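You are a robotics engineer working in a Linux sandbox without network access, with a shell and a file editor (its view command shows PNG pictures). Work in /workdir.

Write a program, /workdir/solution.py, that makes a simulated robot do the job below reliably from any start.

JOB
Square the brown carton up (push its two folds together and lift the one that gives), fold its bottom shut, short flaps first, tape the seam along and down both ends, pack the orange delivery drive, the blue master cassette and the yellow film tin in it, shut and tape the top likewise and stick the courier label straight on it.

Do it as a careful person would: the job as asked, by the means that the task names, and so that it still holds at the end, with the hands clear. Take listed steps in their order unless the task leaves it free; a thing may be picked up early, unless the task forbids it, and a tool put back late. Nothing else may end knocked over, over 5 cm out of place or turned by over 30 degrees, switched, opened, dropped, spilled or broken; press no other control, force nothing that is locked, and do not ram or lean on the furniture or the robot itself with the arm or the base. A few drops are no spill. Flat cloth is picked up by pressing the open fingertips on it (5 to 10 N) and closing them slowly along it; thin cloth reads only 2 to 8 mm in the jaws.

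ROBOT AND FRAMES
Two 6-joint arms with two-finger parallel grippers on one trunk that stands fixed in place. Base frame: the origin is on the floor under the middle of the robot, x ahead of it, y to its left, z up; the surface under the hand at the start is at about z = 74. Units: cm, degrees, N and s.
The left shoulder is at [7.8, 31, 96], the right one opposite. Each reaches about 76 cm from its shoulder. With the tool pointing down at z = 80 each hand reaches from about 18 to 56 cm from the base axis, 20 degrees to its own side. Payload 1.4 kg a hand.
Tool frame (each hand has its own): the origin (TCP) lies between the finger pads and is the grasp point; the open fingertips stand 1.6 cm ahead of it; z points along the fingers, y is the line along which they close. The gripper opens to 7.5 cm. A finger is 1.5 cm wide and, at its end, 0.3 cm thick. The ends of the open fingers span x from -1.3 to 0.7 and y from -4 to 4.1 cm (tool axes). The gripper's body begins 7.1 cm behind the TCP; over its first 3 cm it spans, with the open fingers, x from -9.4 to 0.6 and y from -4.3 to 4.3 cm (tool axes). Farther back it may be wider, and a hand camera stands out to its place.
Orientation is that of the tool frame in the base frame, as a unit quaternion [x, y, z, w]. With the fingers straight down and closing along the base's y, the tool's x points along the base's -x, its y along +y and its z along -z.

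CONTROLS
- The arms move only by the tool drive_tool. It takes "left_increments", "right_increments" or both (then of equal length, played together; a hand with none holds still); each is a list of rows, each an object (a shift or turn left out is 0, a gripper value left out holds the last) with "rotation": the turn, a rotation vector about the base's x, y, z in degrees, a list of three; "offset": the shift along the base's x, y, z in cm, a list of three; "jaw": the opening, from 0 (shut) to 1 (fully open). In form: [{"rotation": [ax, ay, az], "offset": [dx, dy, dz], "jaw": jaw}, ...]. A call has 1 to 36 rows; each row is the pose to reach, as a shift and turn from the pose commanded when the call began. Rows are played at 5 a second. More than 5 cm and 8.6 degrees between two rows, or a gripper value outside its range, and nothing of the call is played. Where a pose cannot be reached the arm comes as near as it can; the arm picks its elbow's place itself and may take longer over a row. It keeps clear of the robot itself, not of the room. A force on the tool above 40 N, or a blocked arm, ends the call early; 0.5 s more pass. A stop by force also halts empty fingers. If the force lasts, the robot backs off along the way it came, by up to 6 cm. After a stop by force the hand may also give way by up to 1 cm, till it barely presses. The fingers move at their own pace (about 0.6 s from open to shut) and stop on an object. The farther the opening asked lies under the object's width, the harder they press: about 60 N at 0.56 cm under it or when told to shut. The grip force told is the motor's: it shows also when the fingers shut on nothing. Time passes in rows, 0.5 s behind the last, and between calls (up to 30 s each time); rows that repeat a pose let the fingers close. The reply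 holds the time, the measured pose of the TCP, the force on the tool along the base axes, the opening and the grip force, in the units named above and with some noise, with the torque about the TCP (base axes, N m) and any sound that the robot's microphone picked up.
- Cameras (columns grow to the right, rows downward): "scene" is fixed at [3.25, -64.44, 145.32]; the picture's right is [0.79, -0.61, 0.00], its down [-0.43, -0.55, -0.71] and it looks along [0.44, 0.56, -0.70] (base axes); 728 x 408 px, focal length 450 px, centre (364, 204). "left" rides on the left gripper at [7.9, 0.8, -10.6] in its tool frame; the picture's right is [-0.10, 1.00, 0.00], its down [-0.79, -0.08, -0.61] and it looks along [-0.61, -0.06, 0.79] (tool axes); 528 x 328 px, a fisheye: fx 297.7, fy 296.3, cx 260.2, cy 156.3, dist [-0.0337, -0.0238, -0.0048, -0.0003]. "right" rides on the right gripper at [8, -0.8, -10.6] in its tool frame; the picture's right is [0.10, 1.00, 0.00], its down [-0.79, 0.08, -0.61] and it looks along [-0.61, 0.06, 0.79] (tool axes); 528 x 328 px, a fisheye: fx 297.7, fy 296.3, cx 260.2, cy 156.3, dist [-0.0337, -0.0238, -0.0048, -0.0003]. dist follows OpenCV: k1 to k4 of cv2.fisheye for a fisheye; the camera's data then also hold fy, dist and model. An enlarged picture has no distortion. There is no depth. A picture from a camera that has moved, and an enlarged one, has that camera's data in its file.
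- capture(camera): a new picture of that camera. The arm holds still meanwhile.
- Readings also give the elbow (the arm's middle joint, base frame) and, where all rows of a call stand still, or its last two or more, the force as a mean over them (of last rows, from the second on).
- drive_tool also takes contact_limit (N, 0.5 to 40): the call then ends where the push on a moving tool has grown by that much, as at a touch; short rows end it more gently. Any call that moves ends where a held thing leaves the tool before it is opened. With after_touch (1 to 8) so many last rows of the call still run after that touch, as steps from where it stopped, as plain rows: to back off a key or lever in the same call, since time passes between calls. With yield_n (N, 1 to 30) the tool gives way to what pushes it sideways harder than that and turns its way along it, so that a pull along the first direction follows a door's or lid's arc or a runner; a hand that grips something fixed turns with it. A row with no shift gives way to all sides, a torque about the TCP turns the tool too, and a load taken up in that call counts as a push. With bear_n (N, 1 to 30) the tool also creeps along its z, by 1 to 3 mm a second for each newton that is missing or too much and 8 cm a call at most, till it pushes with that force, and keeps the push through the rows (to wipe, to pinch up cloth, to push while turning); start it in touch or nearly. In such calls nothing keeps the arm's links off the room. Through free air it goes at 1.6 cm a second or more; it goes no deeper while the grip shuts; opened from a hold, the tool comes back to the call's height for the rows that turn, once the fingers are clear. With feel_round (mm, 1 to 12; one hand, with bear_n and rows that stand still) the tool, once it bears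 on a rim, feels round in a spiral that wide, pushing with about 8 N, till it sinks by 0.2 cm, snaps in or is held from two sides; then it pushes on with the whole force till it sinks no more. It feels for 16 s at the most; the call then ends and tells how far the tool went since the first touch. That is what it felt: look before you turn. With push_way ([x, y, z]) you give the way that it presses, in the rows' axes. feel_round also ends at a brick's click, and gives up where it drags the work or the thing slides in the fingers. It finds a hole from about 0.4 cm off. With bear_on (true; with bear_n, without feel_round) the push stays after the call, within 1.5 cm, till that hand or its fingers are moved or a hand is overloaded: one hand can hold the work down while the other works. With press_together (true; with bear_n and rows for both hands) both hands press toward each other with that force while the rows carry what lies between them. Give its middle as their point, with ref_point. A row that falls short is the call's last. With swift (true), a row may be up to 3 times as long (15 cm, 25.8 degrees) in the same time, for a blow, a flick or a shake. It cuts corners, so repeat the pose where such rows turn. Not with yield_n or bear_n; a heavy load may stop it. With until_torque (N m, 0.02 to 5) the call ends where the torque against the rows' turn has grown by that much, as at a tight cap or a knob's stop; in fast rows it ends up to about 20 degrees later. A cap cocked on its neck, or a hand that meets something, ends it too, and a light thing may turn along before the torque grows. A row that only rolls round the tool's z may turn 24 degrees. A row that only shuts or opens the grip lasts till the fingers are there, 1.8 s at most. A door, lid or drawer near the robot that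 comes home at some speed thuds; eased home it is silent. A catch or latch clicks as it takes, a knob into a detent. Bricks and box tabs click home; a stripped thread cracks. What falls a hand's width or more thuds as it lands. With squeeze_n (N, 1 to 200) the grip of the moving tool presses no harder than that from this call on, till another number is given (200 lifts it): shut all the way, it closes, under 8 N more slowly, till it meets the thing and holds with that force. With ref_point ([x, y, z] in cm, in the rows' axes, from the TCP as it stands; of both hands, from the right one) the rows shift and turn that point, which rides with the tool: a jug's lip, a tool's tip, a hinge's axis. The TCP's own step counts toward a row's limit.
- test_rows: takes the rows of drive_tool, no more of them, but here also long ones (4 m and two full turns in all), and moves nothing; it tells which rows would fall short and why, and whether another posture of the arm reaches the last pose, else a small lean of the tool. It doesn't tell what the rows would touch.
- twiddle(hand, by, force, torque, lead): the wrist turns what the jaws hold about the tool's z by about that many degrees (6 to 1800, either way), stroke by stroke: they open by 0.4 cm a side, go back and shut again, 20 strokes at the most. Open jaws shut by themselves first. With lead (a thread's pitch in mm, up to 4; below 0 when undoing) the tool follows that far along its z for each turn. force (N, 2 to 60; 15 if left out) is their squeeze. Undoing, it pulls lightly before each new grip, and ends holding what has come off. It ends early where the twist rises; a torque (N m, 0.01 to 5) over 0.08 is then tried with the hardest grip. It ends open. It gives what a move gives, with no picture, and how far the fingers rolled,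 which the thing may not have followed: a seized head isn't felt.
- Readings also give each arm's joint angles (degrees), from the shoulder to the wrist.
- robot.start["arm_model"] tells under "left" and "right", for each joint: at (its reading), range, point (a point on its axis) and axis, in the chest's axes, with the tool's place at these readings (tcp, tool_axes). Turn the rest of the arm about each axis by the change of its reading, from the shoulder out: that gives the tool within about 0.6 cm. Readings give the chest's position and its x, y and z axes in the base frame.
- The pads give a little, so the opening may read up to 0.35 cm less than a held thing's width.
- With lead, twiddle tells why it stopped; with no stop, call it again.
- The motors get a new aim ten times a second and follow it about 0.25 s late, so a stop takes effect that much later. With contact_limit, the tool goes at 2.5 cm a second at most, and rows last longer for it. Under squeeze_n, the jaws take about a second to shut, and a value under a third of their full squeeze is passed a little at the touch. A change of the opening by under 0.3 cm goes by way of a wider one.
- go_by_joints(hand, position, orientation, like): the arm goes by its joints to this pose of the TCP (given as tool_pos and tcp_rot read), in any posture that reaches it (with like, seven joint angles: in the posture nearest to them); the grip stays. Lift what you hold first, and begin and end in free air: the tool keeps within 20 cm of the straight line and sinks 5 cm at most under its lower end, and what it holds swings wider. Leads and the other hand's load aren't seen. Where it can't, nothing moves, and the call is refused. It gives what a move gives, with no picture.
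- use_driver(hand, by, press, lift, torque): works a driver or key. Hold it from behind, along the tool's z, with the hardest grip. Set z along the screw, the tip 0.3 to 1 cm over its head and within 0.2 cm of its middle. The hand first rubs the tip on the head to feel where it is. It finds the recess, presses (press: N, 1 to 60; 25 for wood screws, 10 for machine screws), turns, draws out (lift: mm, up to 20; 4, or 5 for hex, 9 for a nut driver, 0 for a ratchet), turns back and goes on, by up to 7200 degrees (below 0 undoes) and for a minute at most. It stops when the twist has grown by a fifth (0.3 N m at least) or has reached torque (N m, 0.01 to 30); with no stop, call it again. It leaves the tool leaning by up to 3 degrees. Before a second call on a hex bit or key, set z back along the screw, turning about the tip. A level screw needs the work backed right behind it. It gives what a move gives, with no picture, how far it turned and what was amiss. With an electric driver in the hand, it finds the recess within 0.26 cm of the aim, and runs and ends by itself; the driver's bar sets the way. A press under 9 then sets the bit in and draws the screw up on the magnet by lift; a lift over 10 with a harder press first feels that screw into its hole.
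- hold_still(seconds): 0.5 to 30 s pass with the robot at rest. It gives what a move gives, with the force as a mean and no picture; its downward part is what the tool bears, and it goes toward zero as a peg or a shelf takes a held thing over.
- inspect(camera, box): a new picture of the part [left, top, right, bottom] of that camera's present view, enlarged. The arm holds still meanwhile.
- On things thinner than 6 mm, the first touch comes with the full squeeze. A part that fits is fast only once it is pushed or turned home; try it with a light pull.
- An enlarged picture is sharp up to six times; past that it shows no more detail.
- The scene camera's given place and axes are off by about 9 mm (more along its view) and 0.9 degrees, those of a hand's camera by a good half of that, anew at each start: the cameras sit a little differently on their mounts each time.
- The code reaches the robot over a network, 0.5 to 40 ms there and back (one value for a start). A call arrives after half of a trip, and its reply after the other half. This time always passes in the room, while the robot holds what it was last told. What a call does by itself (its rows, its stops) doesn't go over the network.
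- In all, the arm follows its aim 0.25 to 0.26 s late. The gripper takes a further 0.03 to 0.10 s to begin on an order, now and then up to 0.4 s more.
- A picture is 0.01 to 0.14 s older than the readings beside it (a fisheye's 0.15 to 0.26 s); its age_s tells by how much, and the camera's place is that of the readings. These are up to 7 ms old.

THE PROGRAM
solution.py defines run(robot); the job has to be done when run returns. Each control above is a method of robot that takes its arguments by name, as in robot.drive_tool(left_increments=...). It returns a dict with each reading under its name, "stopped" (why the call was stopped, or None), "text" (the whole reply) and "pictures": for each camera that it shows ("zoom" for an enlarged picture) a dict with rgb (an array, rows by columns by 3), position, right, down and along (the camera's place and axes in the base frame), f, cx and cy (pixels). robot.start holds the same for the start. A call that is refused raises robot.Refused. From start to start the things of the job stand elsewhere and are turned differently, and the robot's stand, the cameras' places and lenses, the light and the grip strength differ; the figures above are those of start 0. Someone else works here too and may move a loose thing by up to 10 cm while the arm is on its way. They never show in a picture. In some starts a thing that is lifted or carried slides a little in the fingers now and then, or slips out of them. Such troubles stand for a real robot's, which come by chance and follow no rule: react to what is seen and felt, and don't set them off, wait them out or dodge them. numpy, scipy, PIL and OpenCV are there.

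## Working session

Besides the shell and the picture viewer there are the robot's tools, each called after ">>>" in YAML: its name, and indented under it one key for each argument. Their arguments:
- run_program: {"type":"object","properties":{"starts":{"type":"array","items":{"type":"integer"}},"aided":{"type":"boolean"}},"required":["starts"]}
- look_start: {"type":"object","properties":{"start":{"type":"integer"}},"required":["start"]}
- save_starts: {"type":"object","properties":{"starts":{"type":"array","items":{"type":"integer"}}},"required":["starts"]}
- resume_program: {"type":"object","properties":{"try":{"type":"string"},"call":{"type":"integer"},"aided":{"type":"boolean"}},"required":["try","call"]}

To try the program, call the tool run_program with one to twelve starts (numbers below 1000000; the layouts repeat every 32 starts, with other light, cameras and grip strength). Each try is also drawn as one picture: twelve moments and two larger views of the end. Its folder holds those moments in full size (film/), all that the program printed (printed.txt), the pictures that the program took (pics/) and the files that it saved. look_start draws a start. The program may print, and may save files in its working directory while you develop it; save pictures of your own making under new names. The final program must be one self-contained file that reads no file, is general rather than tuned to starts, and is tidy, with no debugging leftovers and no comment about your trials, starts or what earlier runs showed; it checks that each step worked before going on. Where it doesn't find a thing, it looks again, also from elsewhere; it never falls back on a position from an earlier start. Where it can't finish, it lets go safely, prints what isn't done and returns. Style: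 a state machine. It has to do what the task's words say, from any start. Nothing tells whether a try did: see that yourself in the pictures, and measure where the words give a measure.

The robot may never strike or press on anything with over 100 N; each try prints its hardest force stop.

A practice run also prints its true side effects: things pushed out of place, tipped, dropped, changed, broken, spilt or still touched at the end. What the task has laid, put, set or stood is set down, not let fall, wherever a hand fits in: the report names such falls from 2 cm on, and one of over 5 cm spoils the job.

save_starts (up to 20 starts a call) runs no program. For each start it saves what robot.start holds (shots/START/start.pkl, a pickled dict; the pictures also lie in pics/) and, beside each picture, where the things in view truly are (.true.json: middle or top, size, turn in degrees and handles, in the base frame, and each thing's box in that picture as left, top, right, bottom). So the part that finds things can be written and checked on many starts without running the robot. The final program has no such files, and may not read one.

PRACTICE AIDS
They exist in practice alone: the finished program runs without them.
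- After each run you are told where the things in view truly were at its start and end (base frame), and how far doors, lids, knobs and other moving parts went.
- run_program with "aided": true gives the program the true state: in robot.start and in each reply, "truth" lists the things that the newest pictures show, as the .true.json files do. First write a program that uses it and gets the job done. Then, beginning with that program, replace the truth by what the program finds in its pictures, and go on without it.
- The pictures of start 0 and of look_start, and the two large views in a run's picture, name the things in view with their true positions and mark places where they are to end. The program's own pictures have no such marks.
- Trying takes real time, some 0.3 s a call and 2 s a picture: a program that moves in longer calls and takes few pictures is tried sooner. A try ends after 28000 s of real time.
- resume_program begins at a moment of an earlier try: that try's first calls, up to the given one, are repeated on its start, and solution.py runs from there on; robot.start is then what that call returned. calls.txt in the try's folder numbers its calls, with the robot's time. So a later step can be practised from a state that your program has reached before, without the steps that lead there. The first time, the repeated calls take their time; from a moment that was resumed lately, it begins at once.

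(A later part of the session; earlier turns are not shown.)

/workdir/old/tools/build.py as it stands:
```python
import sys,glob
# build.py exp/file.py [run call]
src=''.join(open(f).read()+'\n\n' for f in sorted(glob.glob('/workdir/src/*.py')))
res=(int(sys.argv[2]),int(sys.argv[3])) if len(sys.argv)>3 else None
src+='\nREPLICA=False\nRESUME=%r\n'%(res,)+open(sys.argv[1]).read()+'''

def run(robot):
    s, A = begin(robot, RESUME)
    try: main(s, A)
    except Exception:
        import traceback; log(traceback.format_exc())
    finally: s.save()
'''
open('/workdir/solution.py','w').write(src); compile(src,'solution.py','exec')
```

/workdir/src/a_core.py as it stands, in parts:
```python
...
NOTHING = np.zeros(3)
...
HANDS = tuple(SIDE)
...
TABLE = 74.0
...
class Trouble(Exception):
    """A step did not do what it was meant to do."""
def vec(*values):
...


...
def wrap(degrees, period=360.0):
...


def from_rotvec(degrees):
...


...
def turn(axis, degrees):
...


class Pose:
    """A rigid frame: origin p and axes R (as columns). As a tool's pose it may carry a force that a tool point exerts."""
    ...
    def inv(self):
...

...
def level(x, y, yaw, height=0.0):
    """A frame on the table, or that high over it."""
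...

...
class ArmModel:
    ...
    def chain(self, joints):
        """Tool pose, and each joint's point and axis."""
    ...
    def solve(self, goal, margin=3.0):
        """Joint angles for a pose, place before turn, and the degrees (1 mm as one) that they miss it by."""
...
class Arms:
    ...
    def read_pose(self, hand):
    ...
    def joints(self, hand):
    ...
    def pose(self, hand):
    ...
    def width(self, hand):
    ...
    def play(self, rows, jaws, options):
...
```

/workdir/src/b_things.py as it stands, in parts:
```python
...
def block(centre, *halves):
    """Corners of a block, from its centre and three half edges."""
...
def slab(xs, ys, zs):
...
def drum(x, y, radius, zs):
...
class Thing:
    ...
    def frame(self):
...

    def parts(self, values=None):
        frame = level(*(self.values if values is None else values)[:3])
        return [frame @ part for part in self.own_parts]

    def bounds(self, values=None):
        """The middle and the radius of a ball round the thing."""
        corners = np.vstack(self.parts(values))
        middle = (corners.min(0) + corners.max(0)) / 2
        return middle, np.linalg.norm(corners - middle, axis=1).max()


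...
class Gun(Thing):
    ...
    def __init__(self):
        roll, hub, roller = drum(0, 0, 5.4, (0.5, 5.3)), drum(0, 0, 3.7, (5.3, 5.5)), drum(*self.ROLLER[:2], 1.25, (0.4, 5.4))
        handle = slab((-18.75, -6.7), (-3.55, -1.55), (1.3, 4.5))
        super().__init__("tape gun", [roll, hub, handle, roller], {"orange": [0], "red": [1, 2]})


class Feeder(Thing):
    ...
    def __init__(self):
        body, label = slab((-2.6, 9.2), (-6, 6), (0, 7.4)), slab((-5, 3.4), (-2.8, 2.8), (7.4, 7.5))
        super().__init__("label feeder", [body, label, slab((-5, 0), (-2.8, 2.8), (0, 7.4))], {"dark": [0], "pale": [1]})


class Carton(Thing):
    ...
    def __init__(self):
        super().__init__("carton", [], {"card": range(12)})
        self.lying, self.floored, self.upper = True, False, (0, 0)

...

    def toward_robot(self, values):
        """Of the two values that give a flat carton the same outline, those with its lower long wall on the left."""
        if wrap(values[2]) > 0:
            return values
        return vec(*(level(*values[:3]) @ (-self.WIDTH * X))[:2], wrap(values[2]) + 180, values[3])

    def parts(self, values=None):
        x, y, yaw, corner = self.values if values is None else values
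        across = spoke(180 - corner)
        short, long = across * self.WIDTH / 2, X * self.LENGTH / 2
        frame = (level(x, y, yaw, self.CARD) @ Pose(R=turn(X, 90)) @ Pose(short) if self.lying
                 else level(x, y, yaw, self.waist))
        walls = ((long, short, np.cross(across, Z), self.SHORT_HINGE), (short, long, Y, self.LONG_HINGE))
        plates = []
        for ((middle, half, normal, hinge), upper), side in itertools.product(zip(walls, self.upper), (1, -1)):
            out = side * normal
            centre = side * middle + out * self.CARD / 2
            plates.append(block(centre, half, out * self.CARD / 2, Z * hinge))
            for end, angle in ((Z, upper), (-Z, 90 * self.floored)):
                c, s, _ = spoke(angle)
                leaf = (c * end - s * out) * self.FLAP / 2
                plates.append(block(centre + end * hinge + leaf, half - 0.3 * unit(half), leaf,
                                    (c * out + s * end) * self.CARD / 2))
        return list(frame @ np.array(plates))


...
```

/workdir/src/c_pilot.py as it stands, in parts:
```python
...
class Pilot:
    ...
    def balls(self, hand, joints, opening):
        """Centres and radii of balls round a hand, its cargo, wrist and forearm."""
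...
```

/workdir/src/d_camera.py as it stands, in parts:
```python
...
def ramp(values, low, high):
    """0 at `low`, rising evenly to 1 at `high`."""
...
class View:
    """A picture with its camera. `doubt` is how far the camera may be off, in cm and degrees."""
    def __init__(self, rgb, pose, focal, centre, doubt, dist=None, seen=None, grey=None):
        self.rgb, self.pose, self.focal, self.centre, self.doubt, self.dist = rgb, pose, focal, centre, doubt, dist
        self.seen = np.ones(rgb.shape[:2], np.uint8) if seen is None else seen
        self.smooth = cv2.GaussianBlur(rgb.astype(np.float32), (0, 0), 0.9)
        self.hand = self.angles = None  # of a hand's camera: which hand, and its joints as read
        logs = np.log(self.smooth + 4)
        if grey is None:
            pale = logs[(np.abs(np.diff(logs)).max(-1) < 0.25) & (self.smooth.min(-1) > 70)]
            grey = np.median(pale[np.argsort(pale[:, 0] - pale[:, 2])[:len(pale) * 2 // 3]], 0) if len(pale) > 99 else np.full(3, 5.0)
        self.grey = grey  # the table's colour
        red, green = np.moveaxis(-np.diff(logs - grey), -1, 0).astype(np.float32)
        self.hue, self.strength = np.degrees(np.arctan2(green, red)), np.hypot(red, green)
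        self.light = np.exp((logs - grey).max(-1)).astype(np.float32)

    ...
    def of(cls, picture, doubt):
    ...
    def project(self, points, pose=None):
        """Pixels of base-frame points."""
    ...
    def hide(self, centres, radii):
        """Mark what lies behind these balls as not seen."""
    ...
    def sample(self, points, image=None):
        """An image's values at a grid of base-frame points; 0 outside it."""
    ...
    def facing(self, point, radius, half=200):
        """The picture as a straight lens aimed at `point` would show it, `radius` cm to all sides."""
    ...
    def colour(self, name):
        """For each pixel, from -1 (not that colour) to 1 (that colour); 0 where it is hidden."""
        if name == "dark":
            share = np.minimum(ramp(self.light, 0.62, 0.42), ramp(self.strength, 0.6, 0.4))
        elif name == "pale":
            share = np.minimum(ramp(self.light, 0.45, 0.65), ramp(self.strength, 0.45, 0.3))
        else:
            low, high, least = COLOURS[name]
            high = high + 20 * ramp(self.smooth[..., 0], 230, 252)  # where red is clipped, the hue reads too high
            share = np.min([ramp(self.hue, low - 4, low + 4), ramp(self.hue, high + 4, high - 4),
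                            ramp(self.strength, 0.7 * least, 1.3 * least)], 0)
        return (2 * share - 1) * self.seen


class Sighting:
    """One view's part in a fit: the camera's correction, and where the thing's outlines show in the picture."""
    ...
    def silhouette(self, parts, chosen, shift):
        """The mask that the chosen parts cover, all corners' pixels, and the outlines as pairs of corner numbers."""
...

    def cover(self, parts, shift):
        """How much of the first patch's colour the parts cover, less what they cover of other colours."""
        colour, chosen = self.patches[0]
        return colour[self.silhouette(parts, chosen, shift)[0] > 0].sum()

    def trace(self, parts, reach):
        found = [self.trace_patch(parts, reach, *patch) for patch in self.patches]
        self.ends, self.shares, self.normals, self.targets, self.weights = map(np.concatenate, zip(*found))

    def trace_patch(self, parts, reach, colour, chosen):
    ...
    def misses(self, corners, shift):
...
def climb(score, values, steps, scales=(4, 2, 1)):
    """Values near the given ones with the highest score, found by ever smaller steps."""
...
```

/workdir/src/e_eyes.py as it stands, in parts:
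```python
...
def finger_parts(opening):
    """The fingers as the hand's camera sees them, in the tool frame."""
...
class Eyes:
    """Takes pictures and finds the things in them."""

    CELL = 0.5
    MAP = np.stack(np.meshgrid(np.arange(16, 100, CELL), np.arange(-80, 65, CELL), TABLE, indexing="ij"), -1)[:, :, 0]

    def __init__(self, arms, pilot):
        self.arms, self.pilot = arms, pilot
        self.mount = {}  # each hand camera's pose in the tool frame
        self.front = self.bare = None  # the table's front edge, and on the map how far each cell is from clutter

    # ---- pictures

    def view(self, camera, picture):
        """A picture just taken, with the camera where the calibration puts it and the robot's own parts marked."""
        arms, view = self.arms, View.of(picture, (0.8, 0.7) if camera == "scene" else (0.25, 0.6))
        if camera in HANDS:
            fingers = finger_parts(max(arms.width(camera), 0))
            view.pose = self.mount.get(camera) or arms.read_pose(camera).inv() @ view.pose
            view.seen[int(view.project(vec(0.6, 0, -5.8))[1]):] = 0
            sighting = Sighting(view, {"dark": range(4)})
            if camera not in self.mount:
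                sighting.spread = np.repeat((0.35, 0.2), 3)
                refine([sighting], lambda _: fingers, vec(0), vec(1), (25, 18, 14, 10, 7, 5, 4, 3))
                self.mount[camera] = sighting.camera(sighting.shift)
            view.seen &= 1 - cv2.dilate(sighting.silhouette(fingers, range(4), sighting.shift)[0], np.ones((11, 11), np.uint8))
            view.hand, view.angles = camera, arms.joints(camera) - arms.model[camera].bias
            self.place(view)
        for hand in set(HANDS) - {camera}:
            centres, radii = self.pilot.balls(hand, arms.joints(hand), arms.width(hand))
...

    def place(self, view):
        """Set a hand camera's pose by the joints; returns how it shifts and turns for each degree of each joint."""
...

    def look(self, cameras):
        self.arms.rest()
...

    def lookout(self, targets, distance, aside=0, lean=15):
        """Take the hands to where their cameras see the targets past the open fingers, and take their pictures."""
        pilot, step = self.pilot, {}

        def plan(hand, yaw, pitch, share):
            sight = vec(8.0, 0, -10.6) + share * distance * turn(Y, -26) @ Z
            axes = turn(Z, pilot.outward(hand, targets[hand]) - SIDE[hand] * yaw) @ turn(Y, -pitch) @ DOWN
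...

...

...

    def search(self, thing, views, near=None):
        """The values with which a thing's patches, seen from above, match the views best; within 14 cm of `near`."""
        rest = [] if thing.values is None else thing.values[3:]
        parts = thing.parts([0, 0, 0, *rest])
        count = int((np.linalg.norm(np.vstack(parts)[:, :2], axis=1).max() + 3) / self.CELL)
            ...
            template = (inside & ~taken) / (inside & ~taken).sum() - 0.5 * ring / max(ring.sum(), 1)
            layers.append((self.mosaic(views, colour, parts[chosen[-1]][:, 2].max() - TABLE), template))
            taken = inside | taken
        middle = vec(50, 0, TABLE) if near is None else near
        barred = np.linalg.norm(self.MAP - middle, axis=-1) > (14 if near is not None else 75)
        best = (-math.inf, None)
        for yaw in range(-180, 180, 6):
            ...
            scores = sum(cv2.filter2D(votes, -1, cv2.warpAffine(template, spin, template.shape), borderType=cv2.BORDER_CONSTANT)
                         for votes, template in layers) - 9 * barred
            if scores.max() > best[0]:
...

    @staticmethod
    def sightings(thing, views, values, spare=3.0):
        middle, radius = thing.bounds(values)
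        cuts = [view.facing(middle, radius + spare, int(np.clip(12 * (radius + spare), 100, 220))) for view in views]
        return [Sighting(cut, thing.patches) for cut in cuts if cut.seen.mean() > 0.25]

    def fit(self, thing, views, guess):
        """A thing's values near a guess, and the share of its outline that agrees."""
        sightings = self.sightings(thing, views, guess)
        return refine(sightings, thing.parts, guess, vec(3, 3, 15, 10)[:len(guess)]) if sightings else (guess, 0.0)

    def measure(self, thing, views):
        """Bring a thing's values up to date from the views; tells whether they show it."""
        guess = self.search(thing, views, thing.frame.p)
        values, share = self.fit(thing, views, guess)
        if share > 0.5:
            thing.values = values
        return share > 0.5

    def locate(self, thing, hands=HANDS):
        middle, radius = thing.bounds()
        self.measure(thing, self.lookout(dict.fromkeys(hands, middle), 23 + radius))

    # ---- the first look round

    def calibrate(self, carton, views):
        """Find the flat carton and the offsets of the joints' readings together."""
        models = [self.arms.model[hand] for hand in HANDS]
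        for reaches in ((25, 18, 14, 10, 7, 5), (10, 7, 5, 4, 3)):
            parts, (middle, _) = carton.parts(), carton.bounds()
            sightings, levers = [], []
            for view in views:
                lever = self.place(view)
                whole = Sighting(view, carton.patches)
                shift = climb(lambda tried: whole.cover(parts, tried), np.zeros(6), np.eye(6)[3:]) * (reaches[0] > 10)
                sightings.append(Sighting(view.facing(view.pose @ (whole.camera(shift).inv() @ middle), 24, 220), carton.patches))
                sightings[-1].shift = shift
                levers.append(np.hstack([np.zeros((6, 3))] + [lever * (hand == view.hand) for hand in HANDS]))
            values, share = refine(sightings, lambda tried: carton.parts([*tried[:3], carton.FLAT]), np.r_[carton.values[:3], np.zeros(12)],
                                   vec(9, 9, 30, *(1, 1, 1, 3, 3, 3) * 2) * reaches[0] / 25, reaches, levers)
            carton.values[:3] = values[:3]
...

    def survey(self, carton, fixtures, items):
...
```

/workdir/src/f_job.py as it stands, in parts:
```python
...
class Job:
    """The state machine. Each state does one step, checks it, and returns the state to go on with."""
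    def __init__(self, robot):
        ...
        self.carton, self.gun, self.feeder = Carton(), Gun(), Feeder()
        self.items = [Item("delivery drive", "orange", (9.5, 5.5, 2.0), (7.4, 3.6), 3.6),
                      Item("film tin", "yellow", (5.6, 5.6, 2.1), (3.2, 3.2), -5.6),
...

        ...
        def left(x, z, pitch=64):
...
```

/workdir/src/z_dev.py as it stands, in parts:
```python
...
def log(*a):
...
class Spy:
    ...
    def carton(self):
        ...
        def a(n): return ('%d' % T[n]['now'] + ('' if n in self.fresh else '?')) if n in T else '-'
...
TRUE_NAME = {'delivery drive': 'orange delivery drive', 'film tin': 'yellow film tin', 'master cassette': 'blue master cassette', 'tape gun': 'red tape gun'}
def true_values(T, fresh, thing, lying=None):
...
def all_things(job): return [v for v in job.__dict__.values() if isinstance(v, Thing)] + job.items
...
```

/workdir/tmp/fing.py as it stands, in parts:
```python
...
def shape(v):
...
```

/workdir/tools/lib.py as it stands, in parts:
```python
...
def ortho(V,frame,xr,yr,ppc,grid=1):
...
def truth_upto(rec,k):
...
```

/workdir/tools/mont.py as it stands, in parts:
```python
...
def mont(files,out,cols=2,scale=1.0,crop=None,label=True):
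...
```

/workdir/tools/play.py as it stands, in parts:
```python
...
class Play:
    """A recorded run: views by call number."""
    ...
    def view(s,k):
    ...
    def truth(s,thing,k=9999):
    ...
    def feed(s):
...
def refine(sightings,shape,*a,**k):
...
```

View /workdir/tmp/a.png

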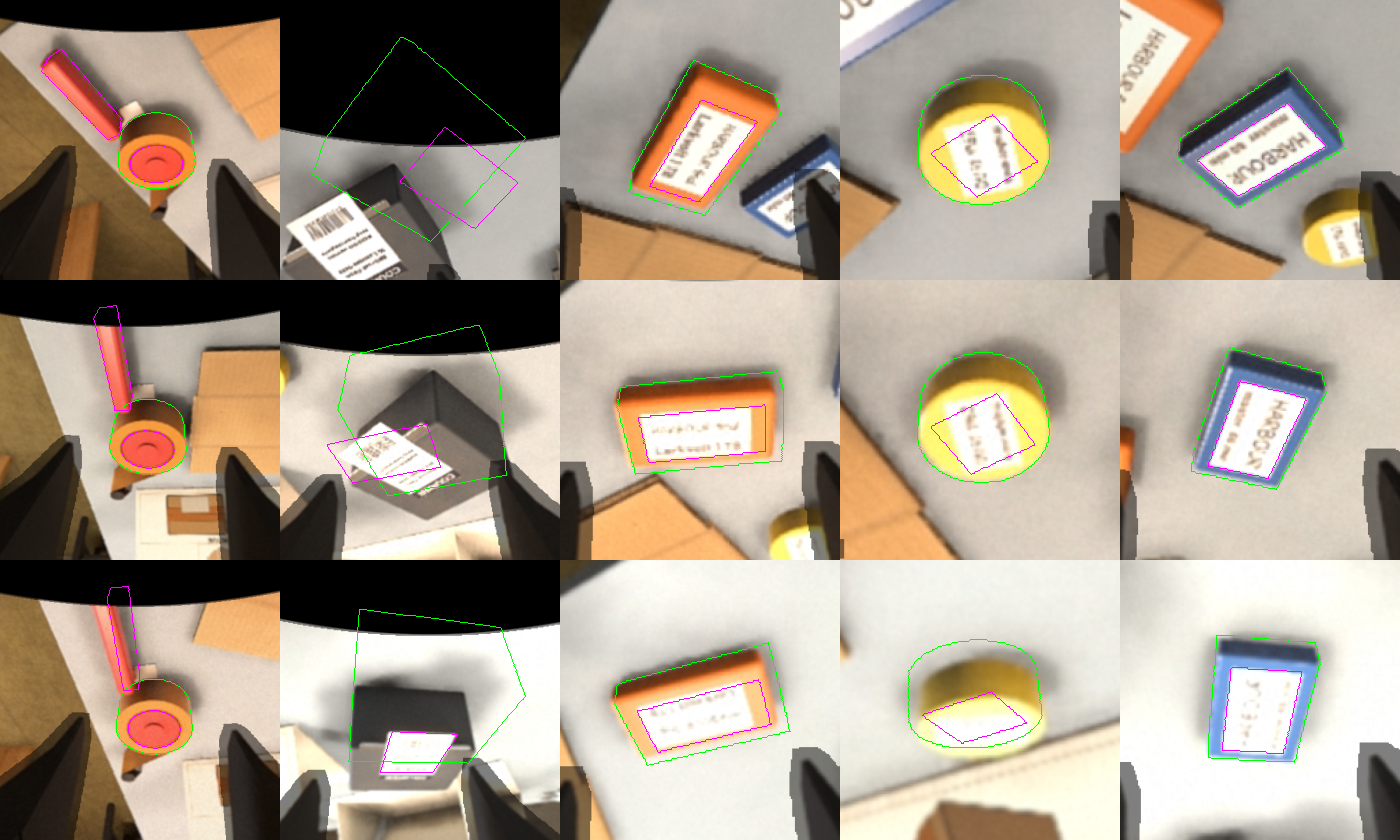

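View /workdir/start0/pics/000_scene.png

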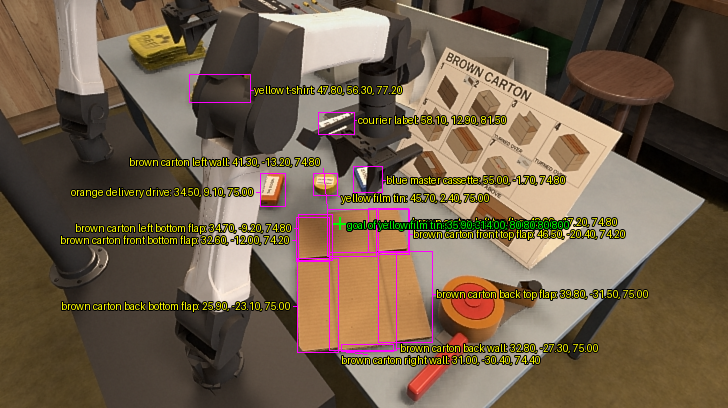

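```bash
cd /workdir && cat > tmp/u.py <<'E'
exec(open('/workdir/tools/play.py').read())
L=json.load(open('tools/layouts.json'))
for n,l in L.items(): print(n,l['feeder'],l['gun'],l['table'])
ims=[]
for st in (0,2,5,8,10,11):
    P=Play(51,st); T=truth_upto(P.rec,999)
    print(st,[(T[TRUE_NAME[i.name]]['size']) for i in P.job.items],T['red tape gun']['size'],T['courier label']['size'])
    k=P.shots[-4]; v=P.view(k); ims.append(v.rgb[:,:,::-1])
print(T.keys())
mont(ims,'tmp/a.png',cols=3)
M=P.A.model['left']; print(M.low,M.high)
E
python3 tmp/u.py
```

```text
0 [61.37540230041636, 12.497831166763014, -97.0] [41.6, -41.85, 3] [21, -54]
1 [61.37540230041636, 11.197831166763013, -97.0] [45.6, -39.85, 3] [22, -54]
2 [60.73936970537729, 8.829669684742598, -79.0] [42.6, -57.85, 3] [21, -66]
3 [62.00197589671079, 20.398342255478905, -76.0] [47.6, -44.85, 3] [27, -59]
4 [71.59798972916302, 21.615168339118252, -88.0] [55.6, -38.85, 3] [34, -48]
5 [64.8676128742199, 22.497308815549587, -57.0] [48.1, -37, 1] [28, -50]
6 [65.36602035278725, 25.353375215596046, -116.0] [50.1, -31.9, 6] [28, -43]
7 [62.591961365857415, 22.430196363355613, -86.0] [48.7, -35.6, 4] [26, -46]
8 [79.53766601639305, 13.710587275985397, -113.0] [58.6, -42.85, 3] [38, -55]
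9 [64.53549718315607, 19.38598957640176, -53.0] [48.6, -39.85, 3] [30, -52]
10 [59.397989729163015, 7.4848316608817465, -92.0] [45.9, -45, 0] [27, -55]
11 [65.32794666229262, 15.121199111965579, -50.0] [50.6, -41.85, 3] [29, -54]
0 [[9.5, 5.5, 2.0], [5.6, 5.6, 2.1], [7.5, 5.2, 1.7]] [30.7, 12.5, 5.8] [5.6, 10.0, 0.0]
2 [[9.5, 5.5, 2.0], [5.6, 5.6, 2.1], [7.5, 5.2, 1.7]] [30.7, 12.5, 5.8] [5.6, 10.0, 0.0]
5 [[9.5, 5.5, 2.0], [5.6, 5.6, 2.1], [7.5, 5.2, 1.7]] [30.7, 12.5, 5.8] [5.6, 10.0, 0.0]
8 [[9.5, 5.5, 2.0], [5.6, 5.6, 2.1], [7.5, 5.2, 1.7]] [30.7, 12.5, 5.8] [5.6, 10.0, 0.0]
10 [[9.5, 5.5, 2.0], [5.6, 5.6, 2.1], [7.5, 5.2, 1.7]] [30.7, 12.5, 5.8] [5.6, 10.0, 0.0]
11 [[9.5, 5.5, 2.0], [5.6, 5.6, 2.1], [7.5, 5.2, 1.7]] [30.7, 12.5, 5.8] [5.6, 10.0, 0.0]
dict_keys(['carton', 'orange delivery drive', 'inside', 'blue master cassette', 'yellow film tin', 'courier label', 'back bottom flap', 'front bottom flap', 'back wall', 'left bottom flap', 'left wall', 'right bottom flap', 'right wall', 'back top flap', 'front top flap', 'left top flap', 'right top flap', 'red tape gun', 'yellow t-shirt', 'label feeder'])
[-148.  -88.    2.  -88.    2. -118.] [173. 118. 175.  82. 178. 118.]
```

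View /workdir/tmp/a.png

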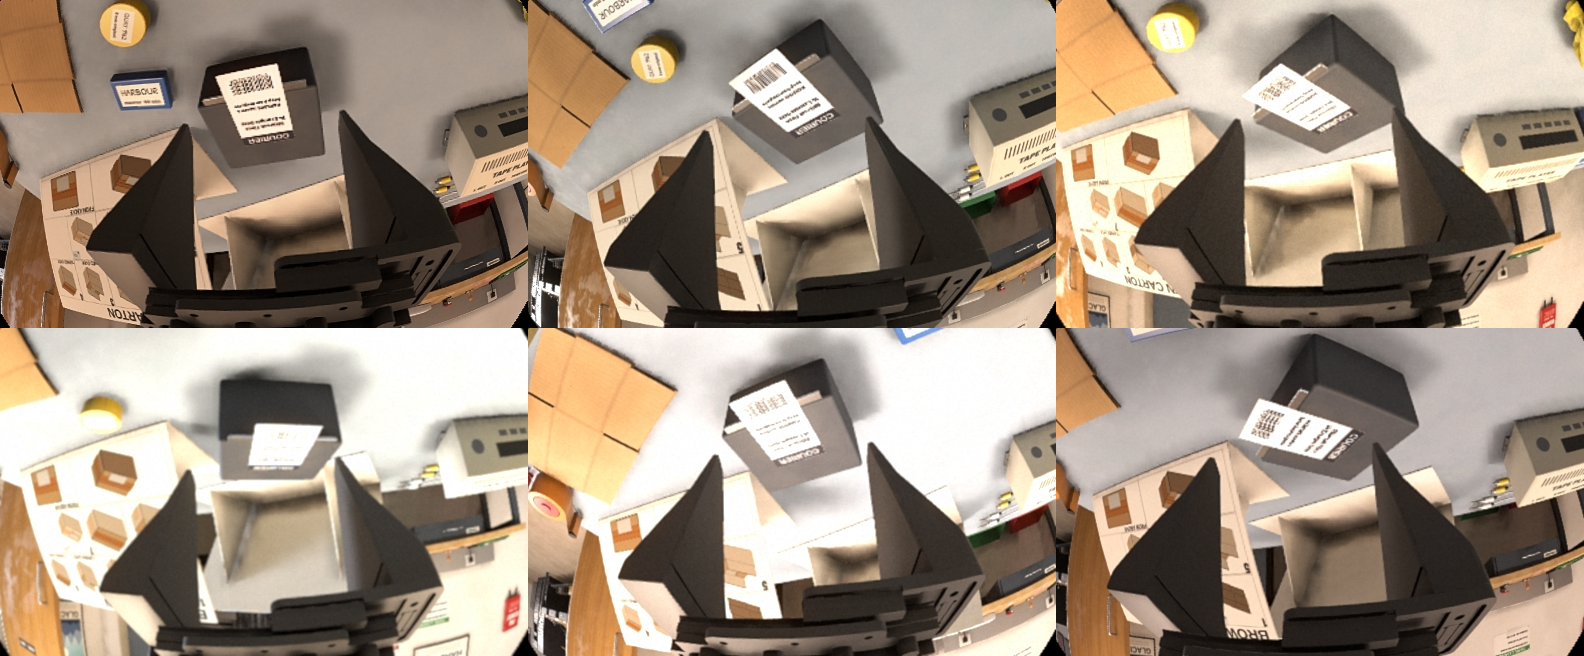

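```bash
cd /workdir && cat > tmp/u.py <<'E'
exec(open('/workdir/tools/play.py').read())
ims=[]
for st in (0,2,5,11):
    P=Play(51,st); P.feed(); V=P.E.survey(P.job.carton,[],[]); T=truth_upto(P.rec,999)
    if st==11: print(T.get('label feeder'),T['courier label'])
    t=P.job.feeder; t.values=P.truth(t); v=P.view(P.shots[-4])
    ims.append(ortho(v,t.frame@Pose(7.45*Z),(-12,10),(-9,9),16,2))
    cut=v.facing(t.frame@vec(1,0,4),12,144); l=(np.clip(cut.light,0,1.5)*170).astype(np.uint8); ims.append(cv2.applyColorMap(l//17*17,cv2.COLORMAP_JET))
    print(st,np.exp(v.grey),[v.sample(t.frame@vec(*p)[None,None],v.light)[0,0].round(2) for p in ((2,4,7.4),(2,-4,7.4),(-8,0,0))])
    t=P.job.items[0]; t.values=P.truth(t); v=P.view(P.shots[-3]); ims.append(ortho(v,t.frame@Pose(2*Z),(-7,7),(-5,5),28,1))
    t=P.job.gun; t.values=P.truth(t); v=P.view(P.shots[-5]); ims.append(ortho(v,t.frame@Pose(4.5*Z),(-22,14),(-11,9),13,2))
H=max(i.shape[0] for i in ims)
cv2.imwrite('tmp/a.png',np.vstack([np.hstack([cv2.copyMakeBorder(i,0,H-i.shape[0],0,0,0) for i in ims[k:k+4]]) for k in range(0,16,4)]))
E
python3 tmp/u.py
```

```text
0 [165.01 150.42 138.9 ] [np.float32(0.57), np.float32(0.6), np.float32(1.0)]
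2 [183.63 178.47 171.51] [np.float32(1.5), np.float32(0.65), np.float32(0.96)]
5 [242.98 231.4  212.65] [np.float32(0.59), np.float32(0.57), np.float32(0.94)]
{'name': 'label feeder', 'centre': [65.3, 15.1, 77.7], 'size': [12.0, 11.8, 7.5], 'yaw': -50.0, 'tilt': 0, 'foot_top_z': [74.0, 81.5]} {'name': 'courier label', 'centre': [62.8, 13.0, 81.5], 'size': [5.6, 10.0, 0.0], 'yaw': -50.0, 'tilt': 0, 'foot_top_z': [81.4, 81.6]}
11 [191.81 181.25 176.7 ] [np.float32(0.95), np.float32(0.81), np.float32(0.89)]
```

View /workdir/tmp/a.png

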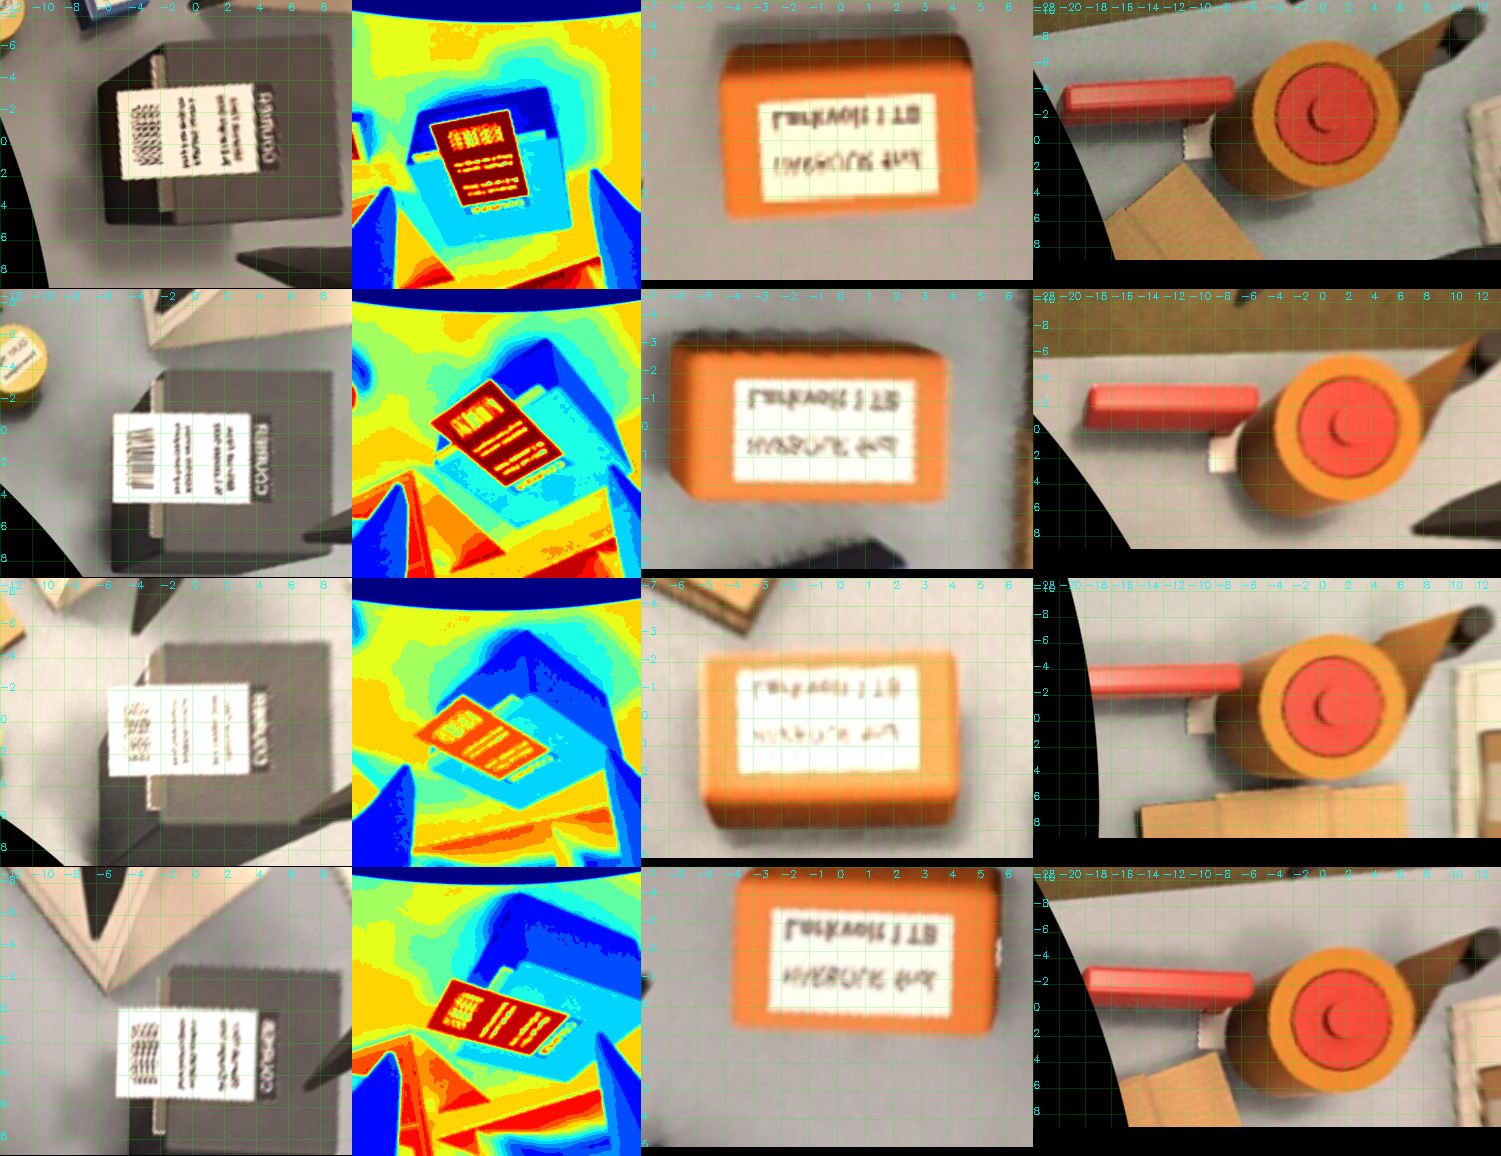

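```bash
cd /workdir && python3 - <<'E'
import re
def sub(f,a,b):
    s=open(f).read(); assert s.count(a)==1,(f,a,s.count(a)); open(f,'w').write(s.replace(a,b))
b='src/b_things.py'
sub(b,'drum(0, 0, 5.4, (0.5, 5.3)), drum(0, 0, 3.7, (5.3, 5.5))','drum(0, 0, 5.15, (0.5, 5.3)), drum(0, 0, 3.65, (5.3, 5.5))')
sub(b,'{"orange": [0], "red": [1, 2]}','{"orange": [0], "red": [2, 1]}')
sub(b,'slab((-2.6, 9.2), (-6, 6), (0, 7.4)), slab((-5, 3.4), (-2.8, 2.8), (7.4, 7.5))','slab((-1.9, 9.2), (-5.7, 5.7), (0, 7.3)), slab((-5, 3.6), (-2.8, 2.8), (7.4, 7.5))')
sub(b,'{"card": range(12)}','{"card": range(9)}')
sub(b,'''        plates = []
''','''        plates = [block(NOTHING, long * (1 + 2 * self.CARD / self.LENGTH), short * (1 + 2 * self.CARD / self.WIDTH), Z * self.LONG_HINGE)]
''')
sub(b,'''            plates.append(block(centre, half, out * self.CARD / 2, Z * hinge))
''','')
sub(b,'long * (1 + 2 * self.CARD / self.LENGTH), short * (1 + 2 * self.CARD / self.WIDTH)','long + skin * X, short + skin * across')
sub(b,'''        plates = [block(NOTHING''','''        skin = self.CARD * max(across[1], 0.3)
        plates = [block(NOTHING''')
d='src/d_camera.py'
sub(d,'ramp(self.light, 0.62, 0.42), ramp(self.strength, 0.6, 0.4)','ramp(self.light, 0.85, 0.65), ramp(self.strength, 0.5, 0.3)')
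sub(d,'ramp(self.light, 0.45, 0.65), ramp(self.strength, 0.45, 0.3)','ramp(self.light, 0.7, 0.9), ramp(self.strength, 0.4, 0.25)')
sub('src/f_job.py','(9.5, 5.5, 2.0), (7.4, 3.6)','(9.1, 5.5, 2.0), (6.4, 3.7)')
E
cat > tools/ed.py <<'E'
def sub(f,a,b):
    f=__import__('glob').glob('/workdir/src/%s_*.py'%f)[0] if len(f)==1 else f
    s=open(f).read(); assert s.count(a)==1,(f,a[:60],s.count(a)); open(f,'w').write(s.replace(a,b))
def between(f,a,b,new):
    """replace from the start of a up to (not including) b"""
    f=__import__('glob').glob('/workdir/src/%s_*.py'%f)[0] if len(f)==1 else f
    s=open(f).read(); assert s.count(a)==1,(f,a,s.count(a)); i=s.index(a); j=s.index(b,i+len(a)) if b else len(s); open(f,'w').write(s[:i]+new+s[j:])
E
cat > tmp/u.py <<'E'
exec(open('/workdir/tools/play.py').read())
D={}
for st in (0,2,5,8,10,11):
    P=Play(51,st); P.feed(); V=P.E.survey(P.job.carton,[],[]); c=P.job.carton; tr=P.truth(c); tr[3]=2
    print(st,'err',c.values-tr,*[P.A.model[h].bias for h in HANDS])
    rows=[]
    for v in V:
        S=P.E.sightings(c,[v],tr)
        if not S: continue
        s=S[0]; s.spread=np.repeat((2.,5.),3); _,sh=refine(S,lambda _:c.parts(tr),vec(0),vec(1),(25,18,14,10,7,5,4,3,3))
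        if sh<.6 or len(s.targets)<100: continue
        cor=np.vstack(c.parts(tr)); m=s.misses(cor,s.shift); w=s.weights*(abs(m)<2)
        J=np.array([(s.misses(cor,s.shift+e)-m)/.01*w for e in .01*np.eye(6)]).T
        L=P.E.place(v) if v.hand else None
        rows.append((v.hand,s.shift+(L@P.A.model[v.hand].bias if v.hand else 0),J.T@J,L,v.angles))
        if st==0: print(v.hand,len(m),'%.2f'%sh,s.shift,np.sqrt(np.diag(np.linalg.inv(J.T@J/4))),v.angles)
    D[st]=rows
    for h in HANDS:
        R=[r for r in rows if r[0]==h]; W=[np.linalg.inv(np.linalg.inv(r[2]/4)+np.diag(np.repeat((.1,.4),3)**2)) for r in R]
        H=sum(r[3].T@w@r[3] for r,w in zip(R,W))+np.diag(1/vec(3,3,3,5,5,5)**2); b=np.linalg.solve(H,sum(r[3].T@w@r[1] for r,w in zip(R,W)))
        print('   true bias',h,len(R),b,'chi %.1f'%np.sqrt(np.mean([(r[1]-r[3]@b)@w@(r[1]-r[3]@b)/6 for r,w in zip(R,W)])))
pickle.dump(D,open('tmp/cal.pkl','wb'))
E
python3 tmp/u.py
```

```text
0 err [ 0.14 -1.12 -2.65  0.  ] [ 0.95  0.36  0.53 -2.06  0.53  0.82] [-0.9   0.38  0.45  1.02  2.35  2.53]
None 199 0.89 [ 0.57 -1.39  0.39  0.34 -0.08 -0.51] [0.55 0.33 0.3  0.24 0.43 0.13] None
right 141 0.98 [ 0.07 -0.04  0.27  0.65  0.3   2.7 ] [0.33 0.63 0.14 0.85 0.56 0.28] [16.6 23.3 82.1 74.4 89.6 16.5]
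right 101 1.00 [0.34 0.58 0.46 0.55 0.23 2.47] [0.4  1.15 1.31 2.   0.77 0.68] [-15.9  20.5  87.6  67.1  90.1   0.1]
None 173 0.90 [ 0.99 -1.6   0.42  0.51  0.25 -0.51] [0.7  0.38 0.33 0.27 0.52 0.17] None
left 139 0.94 [-1.08  0.23  0.69 -0.54 -0.11  2.76] [0.53 0.26 0.53 0.3  0.7  0.35] [17.  13.9 85.1 66.6 89.7 -0.2]
right 103 0.99 [-0.01  0.43  0.22 -0.83  0.43  2.53] [0.73 2.7  0.24 3.44 0.89 1.51] [24.3  9.9 89.6 65.9 89.7 -0.1]
left 195 0.83 [-1.12  0.37  0.09 -0.11 -0.02  2.56] [0.15 0.17 0.24 0.31 0.19 0.19] [59.  18.2 86.2 55.4 89.6  0. ]
right 169 0.97 [ 0.3   0.31  0.1  -0.34  0.39  2.6 ] [0.2  0.22 0.22 0.26 0.41 0.21] [ 17.9 -13.7 123.6  60.5  90.    0.1]
left 144 0.94 [-0.92  0.9   0.17  0.2   0.04  2.62] [0.27 0.2  0.36 0.54 0.53 0.29] [ 50.9  44.4  61.6  58.2  78.1 -36.2]
right 109 0.98 [ 1.13 -0.09  0.04  0.7   0.6   2.81] [0.44 0.41 0.14 0.53 0.66 0.22] [  6.2  -0.6 119.5  55.8  82.  -55.7]
left 191 0.83 [-0.54  0.22 -0.33 -0.42  0.    2.6 ] [0.15 0.23 0.11 0.31 0.22 0.24] [ 67.8  35.9  80.   43.4 103.2  31.2]
right 126 0.79 [ 0.71  0.06 -0.72 -0.41 -1.32  2.69] [0.15 0.18 0.33 0.28 0.66 0.34] [-13.8 -33.9 158.4  32.3  63.5 -46.3]
left 144 0.93 [-0.81  0.55  0.05  0.06  0.28  2.43] [0.19 0.14 0.18 0.34 0.22 0.3 ] [ 56.4  40.5  79.   36.2  84.8 -11.2]
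right 115 0.97 [ 0.5   0.31 -0.46 -0.41 -1.11  2.42] [0.25 0.18 0.24 0.3  0.65 0.27] [ -4.8 -22.9 144.4  40.8  71.6 -44.6]
   true bias left 5 [ 0.74 -1.78  3.85 -3.31  1.    3.13] chi 1.2
   true bias right 7 [ 0.38  0.85 -0.16  1.16  1.88  1.12] chi 1.1
2 err [0.45 0.41 1.17 0.  ] [-0.97  0.68  0.38  1.58  2.02 -2.03] [ 0.11 -0.27  0.27 -1.28 -0.53 -0.39]
   true bias left 5 [-0.43  1.58 -1.44  2.64  1.73 -2.46] chi 1.4
   true bias right 7 [-0.22 -1.71  1.75 -1.37 -0.07  0.46] chi 0.8
5 err [ 0.13 -0.36 -0.28  0.  ] [-0.2   0.35  0.42  0.72  0.38  1.98] [-0.88  0.28  0.43  0.77 -0.12  1.79]
   true bias left 6 [-0.44 -0.2   1.    0.74  0.07  2.18] chi 1.1
   true bias right 7 [-0.44  0.28  0.54  0.66 -0.17  1.93] chi 0.7
8 err [ 0.32  0.14 -0.2   0.  ] [-0.88  0.4   0.47  1.35 -0.21 -2.42] [-0.53 -0.12  0.48 -0.03 -1.19 -3.5 ]
   true bias left 6 [-0.65 -0.16  1.46  0.64 -0.5  -1.84] chi 0.9
   true bias right 7 [-0.46 -0.85  1.29 -0.17 -0.95 -3.52] chi 0.8
10 err [-0.88 -0.73 -1.28  0.  ] [ 1.58 -0.06  0.39  0.09  0.47 -4.08] [-1.08  0.38  0.63  2.94 -0.4  -0.15]
   true bias left 6 [ 0.35 -0.28  0.54  0.11  0.26 -4.07] chi 1.0
   true bias right 7 [-0.22  1.89 -0.98  2.44 -0.71 -0.37] chi 1.6
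11 err [-0.18  1.06  1.8   0.  ] [-1.99  0.78  0.6   4.84  1.64  0.12] [ 0.4  -0.45  0.65 -0.65 -0.85  2.76]
   true bias left 5 [-1.51  3.42 -3.78  6.4   1.45 -1.03] chi 1.6
   true bias right 7 [-0.72 -1.31  1.73 -1.02 -0.48  3.32] chi 0.7
```

```bash
cd /workdir && cat > tmp/e.py <<'E'
exec(open('/workdir/tools/ed.py').read())
sub('d',"self.hand = self.angles = None  # of a hand's camera: which hand, and its joints as read","self.camera = self.angles = None  # which camera took it, and the joints of its arm as read")
sub('d','''            share = np.min([ramp(self.hue''','''            least = least * (1 - 0.5 * ramp(self.smooth[..., 1], 230, 252))  # where green is too, the colour pales
            share = np.min([ramp(self.hue''')
between('d','    def cover(self','    def trace(self','''    def cover(self, parts, shift):
        """How much of their own colour the patches cover, less what they cover of other colours."""
        total, free = 0.0, True
        for colour, chosen in reversed(self.patches):
            mask = self.silhouette(parts, chosen, shift)[0] > 0
            total, free = total + colour[mask & free].sum(), free & ~mask
        return total

''')
between('e','        self.mount = {}','        self.front','''        self.mount = {}  # each camera's pose, a hand's in its tool frame
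        self.fixes = {camera: np.zeros(len(spread)) for camera, spread in self.FIXES.items()}
''')
sub('e','''    CELL = 0.5
''','''    # How far off things may be: a hand's six joints and its camera's turn; the scene camera's place and turn.
    FIXES = {**dict.fromkeys(HANDS, (0.8, 0.8, 0.8, 3, 3, 3, 0.4, 0.4, 0.4)), "scene": (0.7, 0.7, 0.7, 0.5, 0.5, 0.5)}
    CELL = 0.5
''')
between('e','        arms, view = self.arms, View.of','    def look(self','''        arms, view = self.arms, View.of(picture, (0.3, 0.3) if camera == "scene" else (0.2, 0.45))
        view.camera = camera
        if camera in HANDS:
            fingers = finger_parts(max(arms.width(camera), 0))
            view.pose = self.mount.get(camera) or arms.read_pose(camera).inv() @ view.pose
            view.seen[int(view.project(vec(0.6, 0, -5.8))[1]):] = 0
            sighting = Sighting(view, {"dark": range(4)})
            if camera not in self.mount:
                sighting.spread = np.repeat((0.35, 0.2), 3)
                refine([sighting], lambda _: fingers, vec(0), vec(1), (25, 18, 14, 10, 7, 5, 4, 3))
            view.seen &= 1 - cv2.dilate(sighting.silhouette(fingers, range(4), sighting.shift)[0], np.ones((11, 11), np.uint8))
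            view.pose, view.angles = sighting.camera(sighting.shift), arms.joints(camera) - arms.model[camera].bias
        self.mount.setdefault(camera, view.pose)
        self.place(view)
        for hand in set(HANDS) - {camera}:
            centres, radii = self.pilot.balls(hand, arms.joints(hand), arms.width(hand))
            links = np.vstack([np.linspace(end, centres[-1], 9) for end in (arms.model[hand].points[0], centres[-4])])
            view.hide(np.vstack([centres, links]), np.r_[radii + 1.8, [5.0] * len(links)])
        return view

    def place(self, view):
        """Set a view's pose by the calibration; returns how it shifts and turns with each of its camera's fixes."""
        fixes, mount = self.fixes[view.camera], self.mount[view.camera]
        if view.camera not in HANDS:
            view.pose = Pose(mount.p + fixes[:3], from_rotvec(fixes[3:]) @ mount.R)
            return np.eye(6)
        tool, points, axes = self.arms.model[view.camera].chain(view.angles + fixes[:6])
        view.pose = tool @ Pose(R=from_rotvec(fixes[6:])) @ mount
        points, axes = np.vstack([points, [tool.p] * 3]), np.vstack([axes, tool.R.T])
        return np.hstack([np.radians(np.cross(axes, view.pose.p - points)), axes]).T

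''')
sub('e','def lookout(self, targets, distance, aside=0, lean=15):','def lookout(self, targets, radius, aside=0, lean=10):')
sub('e','''        pilot, step = self.pilot, {}
''','''        pilot, step, distance = self.pilot, {}, 22 + 0.9 * radius
''')
sub('e','turn(Y, -26) @ Z','turn(Y, -np.clip(20 + radius, 25, 34)) @ Z')
between('e','    def search(self','        parts = thing.parts([0','''    def search(self, thing, views, allowed, rest):
        """The values, with x and y where the map allows, at which a thing's patches match the views best from above."""
''')
sub('e','parts[chosen[-1]][:, 2]','parts[chosen[0]][:, 2]')
between('e','        middle = vec(50, 0, TABLE) if near','        best = (-math','')
sub('e','- 9 * barred','+ 9 * allowed')
between('e','    @staticmethod\n    def sightings',None,'''    @staticmethod
    def sightings(thing, views, values, spare=3.0, detail=10):
        middle, radius = thing.bounds(values)
        cuts = [view.facing(middle, radius + spare, int(detail * np.clip(radius + spare, 10, 20))) for view in views]
        return [Sighting(cut, thing.patches) for cut in cuts if cut.seen.mean() > 0.25]

    def fit(self, thing, views, guess):
        """The share of a thing's outline that agrees with the views near a guess, and its values there."""
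        size, rough = len(guess), self.sightings(thing, views, guess, 6.0, 3)
        guess = climb(lambda tried: sum(sighting.cover(parts, sighting.shift) for parts in [thing.parts(tried)] for sighting in rough),
                      np.array(guess, float), np.diag((0.4, 0.4, 2.5, 2.5)[:size]))
        sightings = self.sightings(thing, views, guess)
        return refine(sightings, thing.parts, guess, vec(3, 3, 15, 10)[:size], (10, 7, 5, 4, 3))[::-1] if sightings else (0.0, guess)

    def measure(self, thing, views, allowed=None):
        """Bring a thing's values up to date from the views, searching near it or where allowed; tells if they show it."""
        fits = [self.fit(thing, views, thing.values)]
        if fits[0][0] < 0.75:
            if allowed is None:
                allowed = np.linalg.norm(self.MAP - thing.frame.p, axis=-1) < 14
            fits += [self.fit(thing, views, self.search(thing, views, allowed, rest)) for rest in thing.variants()]
        share, values = max(fits, key=lambda fit: fit[0])
        if share > 0.45:
            thing.take(values)
        return share > 0.45

    def locate(self, thing, hands=HANDS):
        """Look at a thing, from other sides and over the whole table if need be; returns the views that show it."""
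        for aside, lean, wider in ((0, 10, 0), (35, 0, 8), (-35, 20, 8), (0, 0, 4), (20, 25, 0)):
            if wider == 4:
                thing.take(self.search(thing, self.look_round(), self.worktop, thing.values[3:]))
            middle, radius = thing.bounds()
            views = self.lookout(dict.fromkeys(hands, middle), radius + wider, aside, lean)
            if len(hands) > 1 or wider:
                views += self.look(["scene"])
            if self.measure(thing, views) and np.linalg.norm(thing.bounds()[0] - middle) < 4 + wider:
                return views
        raise Trouble(f"the {thing.name} was not found")

    # ---- the first look round

    def look_round(self):
        return (self.lookout({"left": vec(54, 30, TABLE), "right": vec(52, -42, TABLE)}, 24, lean=5) + self.look(["scene"]) +
                self.lookout({"left": vec(60, 12, TABLE), "right": vec(56, -8, TABLE)}, 28, lean=10))

    def calibrate(self, carton, views):
        """Find the flat carton, the offsets of the joints' readings and the cameras' true poses together."""
        for reaches in ((25, 18, 14, 10, 7, 5), (10, 7, 5, 4, 3)):
            parts, (middle, _) = carton.parts(), carton.bounds()
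            sightings, levers = [], []
            for view in views:
                lever = self.place(view)
                whole = Sighting(view, carton.patches)
                shift = climb(lambda tried: whole.cover(parts, tried), np.zeros(6), np.eye(6)[3:]) if reaches[0] > 10 else np.zeros(6)
                sightings.append(Sighting(view.facing(view.pose @ (whole.camera(shift).inv() @ middle), 24, 220), carton.patches))
                sightings[-1].shift = shift
                sightings[-1].spread *= 0.6
                levers.append(np.hstack([np.zeros((6, 3))] + [lever if camera == view.camera else np.zeros((6, len(fixes)))
                                                              for camera, fixes in self.fixes.items()]))
            values, share = refine(sightings, lambda tried: carton.parts([*tried[:3], carton.FLAT]),
                                   np.r_[carton.values[:3], -np.concatenate(list(self.fixes.values()))],
                                   np.concatenate([(9, 9, 30), *self.FIXES.values()]), reaches, levers)
            carton.values[:3] = values[:3]
            for fixes, change in zip(self.fixes.values(), np.split(values[3:], (9, 18))):
                fixes += change
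        for hand in HANDS:
            self.arms.model[hand].bias = self.fixes[hand][:6].copy()
            self.arms.aim[hand] = self.arms.pose(hand)
        return share

    def survey(self, carton, others):
        views = [self.view(camera, picture) for camera, picture in self.arms.robot.start["pictures"].items()]
        views += self.look_round()
        carton.take(self.search(carton, views, self.MAP[..., 0] < 66, [carton.FLAT]))
        close = []
        for aside, lean in ((0, 5), (45, -10), (40, 30), (-40, 30), (-45, -5)):
            close += self.lookout(dict.fromkeys(HANDS, carton.bounds()[0]), 16, aside, lean)
        self.share = self.calibrate(carton, close + [view for view in views if view.camera == "scene"])
        views += close
        for view in views:
            self.place(view)
        return views
''')
sub('b','''    def bounds(self''','''    def take(self, values):
        self.values = values

    def variants(self):
        """What the values after x, y and yaw may be."""
        return [self.values[3:]]

    def bounds(self''')
between('b','    def toward_robot','    def parts(self','''    def take(self, values):
        """Of the two values that give a flat carton the same outline, take those with its lower long wall on the left."""
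        if self.lying and values[3] < 15 and wrap(values[2]) < 0:
            values = vec(*(level(*values[:3]) @ (-self.WIDTH * X))[:2], wrap(values[2]) + 180, values[3])
        self.values = values

    def variants(self):
        return [[self.FLAT], [self.SLANTED]] if self.lying else super().variants()

''')
E
python3 tmp/e.py && cat > exp/v1.py <<'E'
def main(s):
    job=Job(s); E=job.eyes; t=time.process_time()
    V=E.survey(job.carton,[]); log('cpu%.0f share %.2f'%(time.process_time()-t,E.share),job.carton.values-true_values(s.T,s.T,job.carton),*[job.arms.model[h].bias for h in HANDS])
    for t in all_things(job)[1:]: t.values=true_values(s.T,s.fresh,t)
    for t in all_things(job)[1:]:
        m,r=t.bounds(); E.lookout({'right' if t is job.gun else 'left':m},r)
E
python3 tools/build.py exp/v1.py
```

```text
(no output)
```

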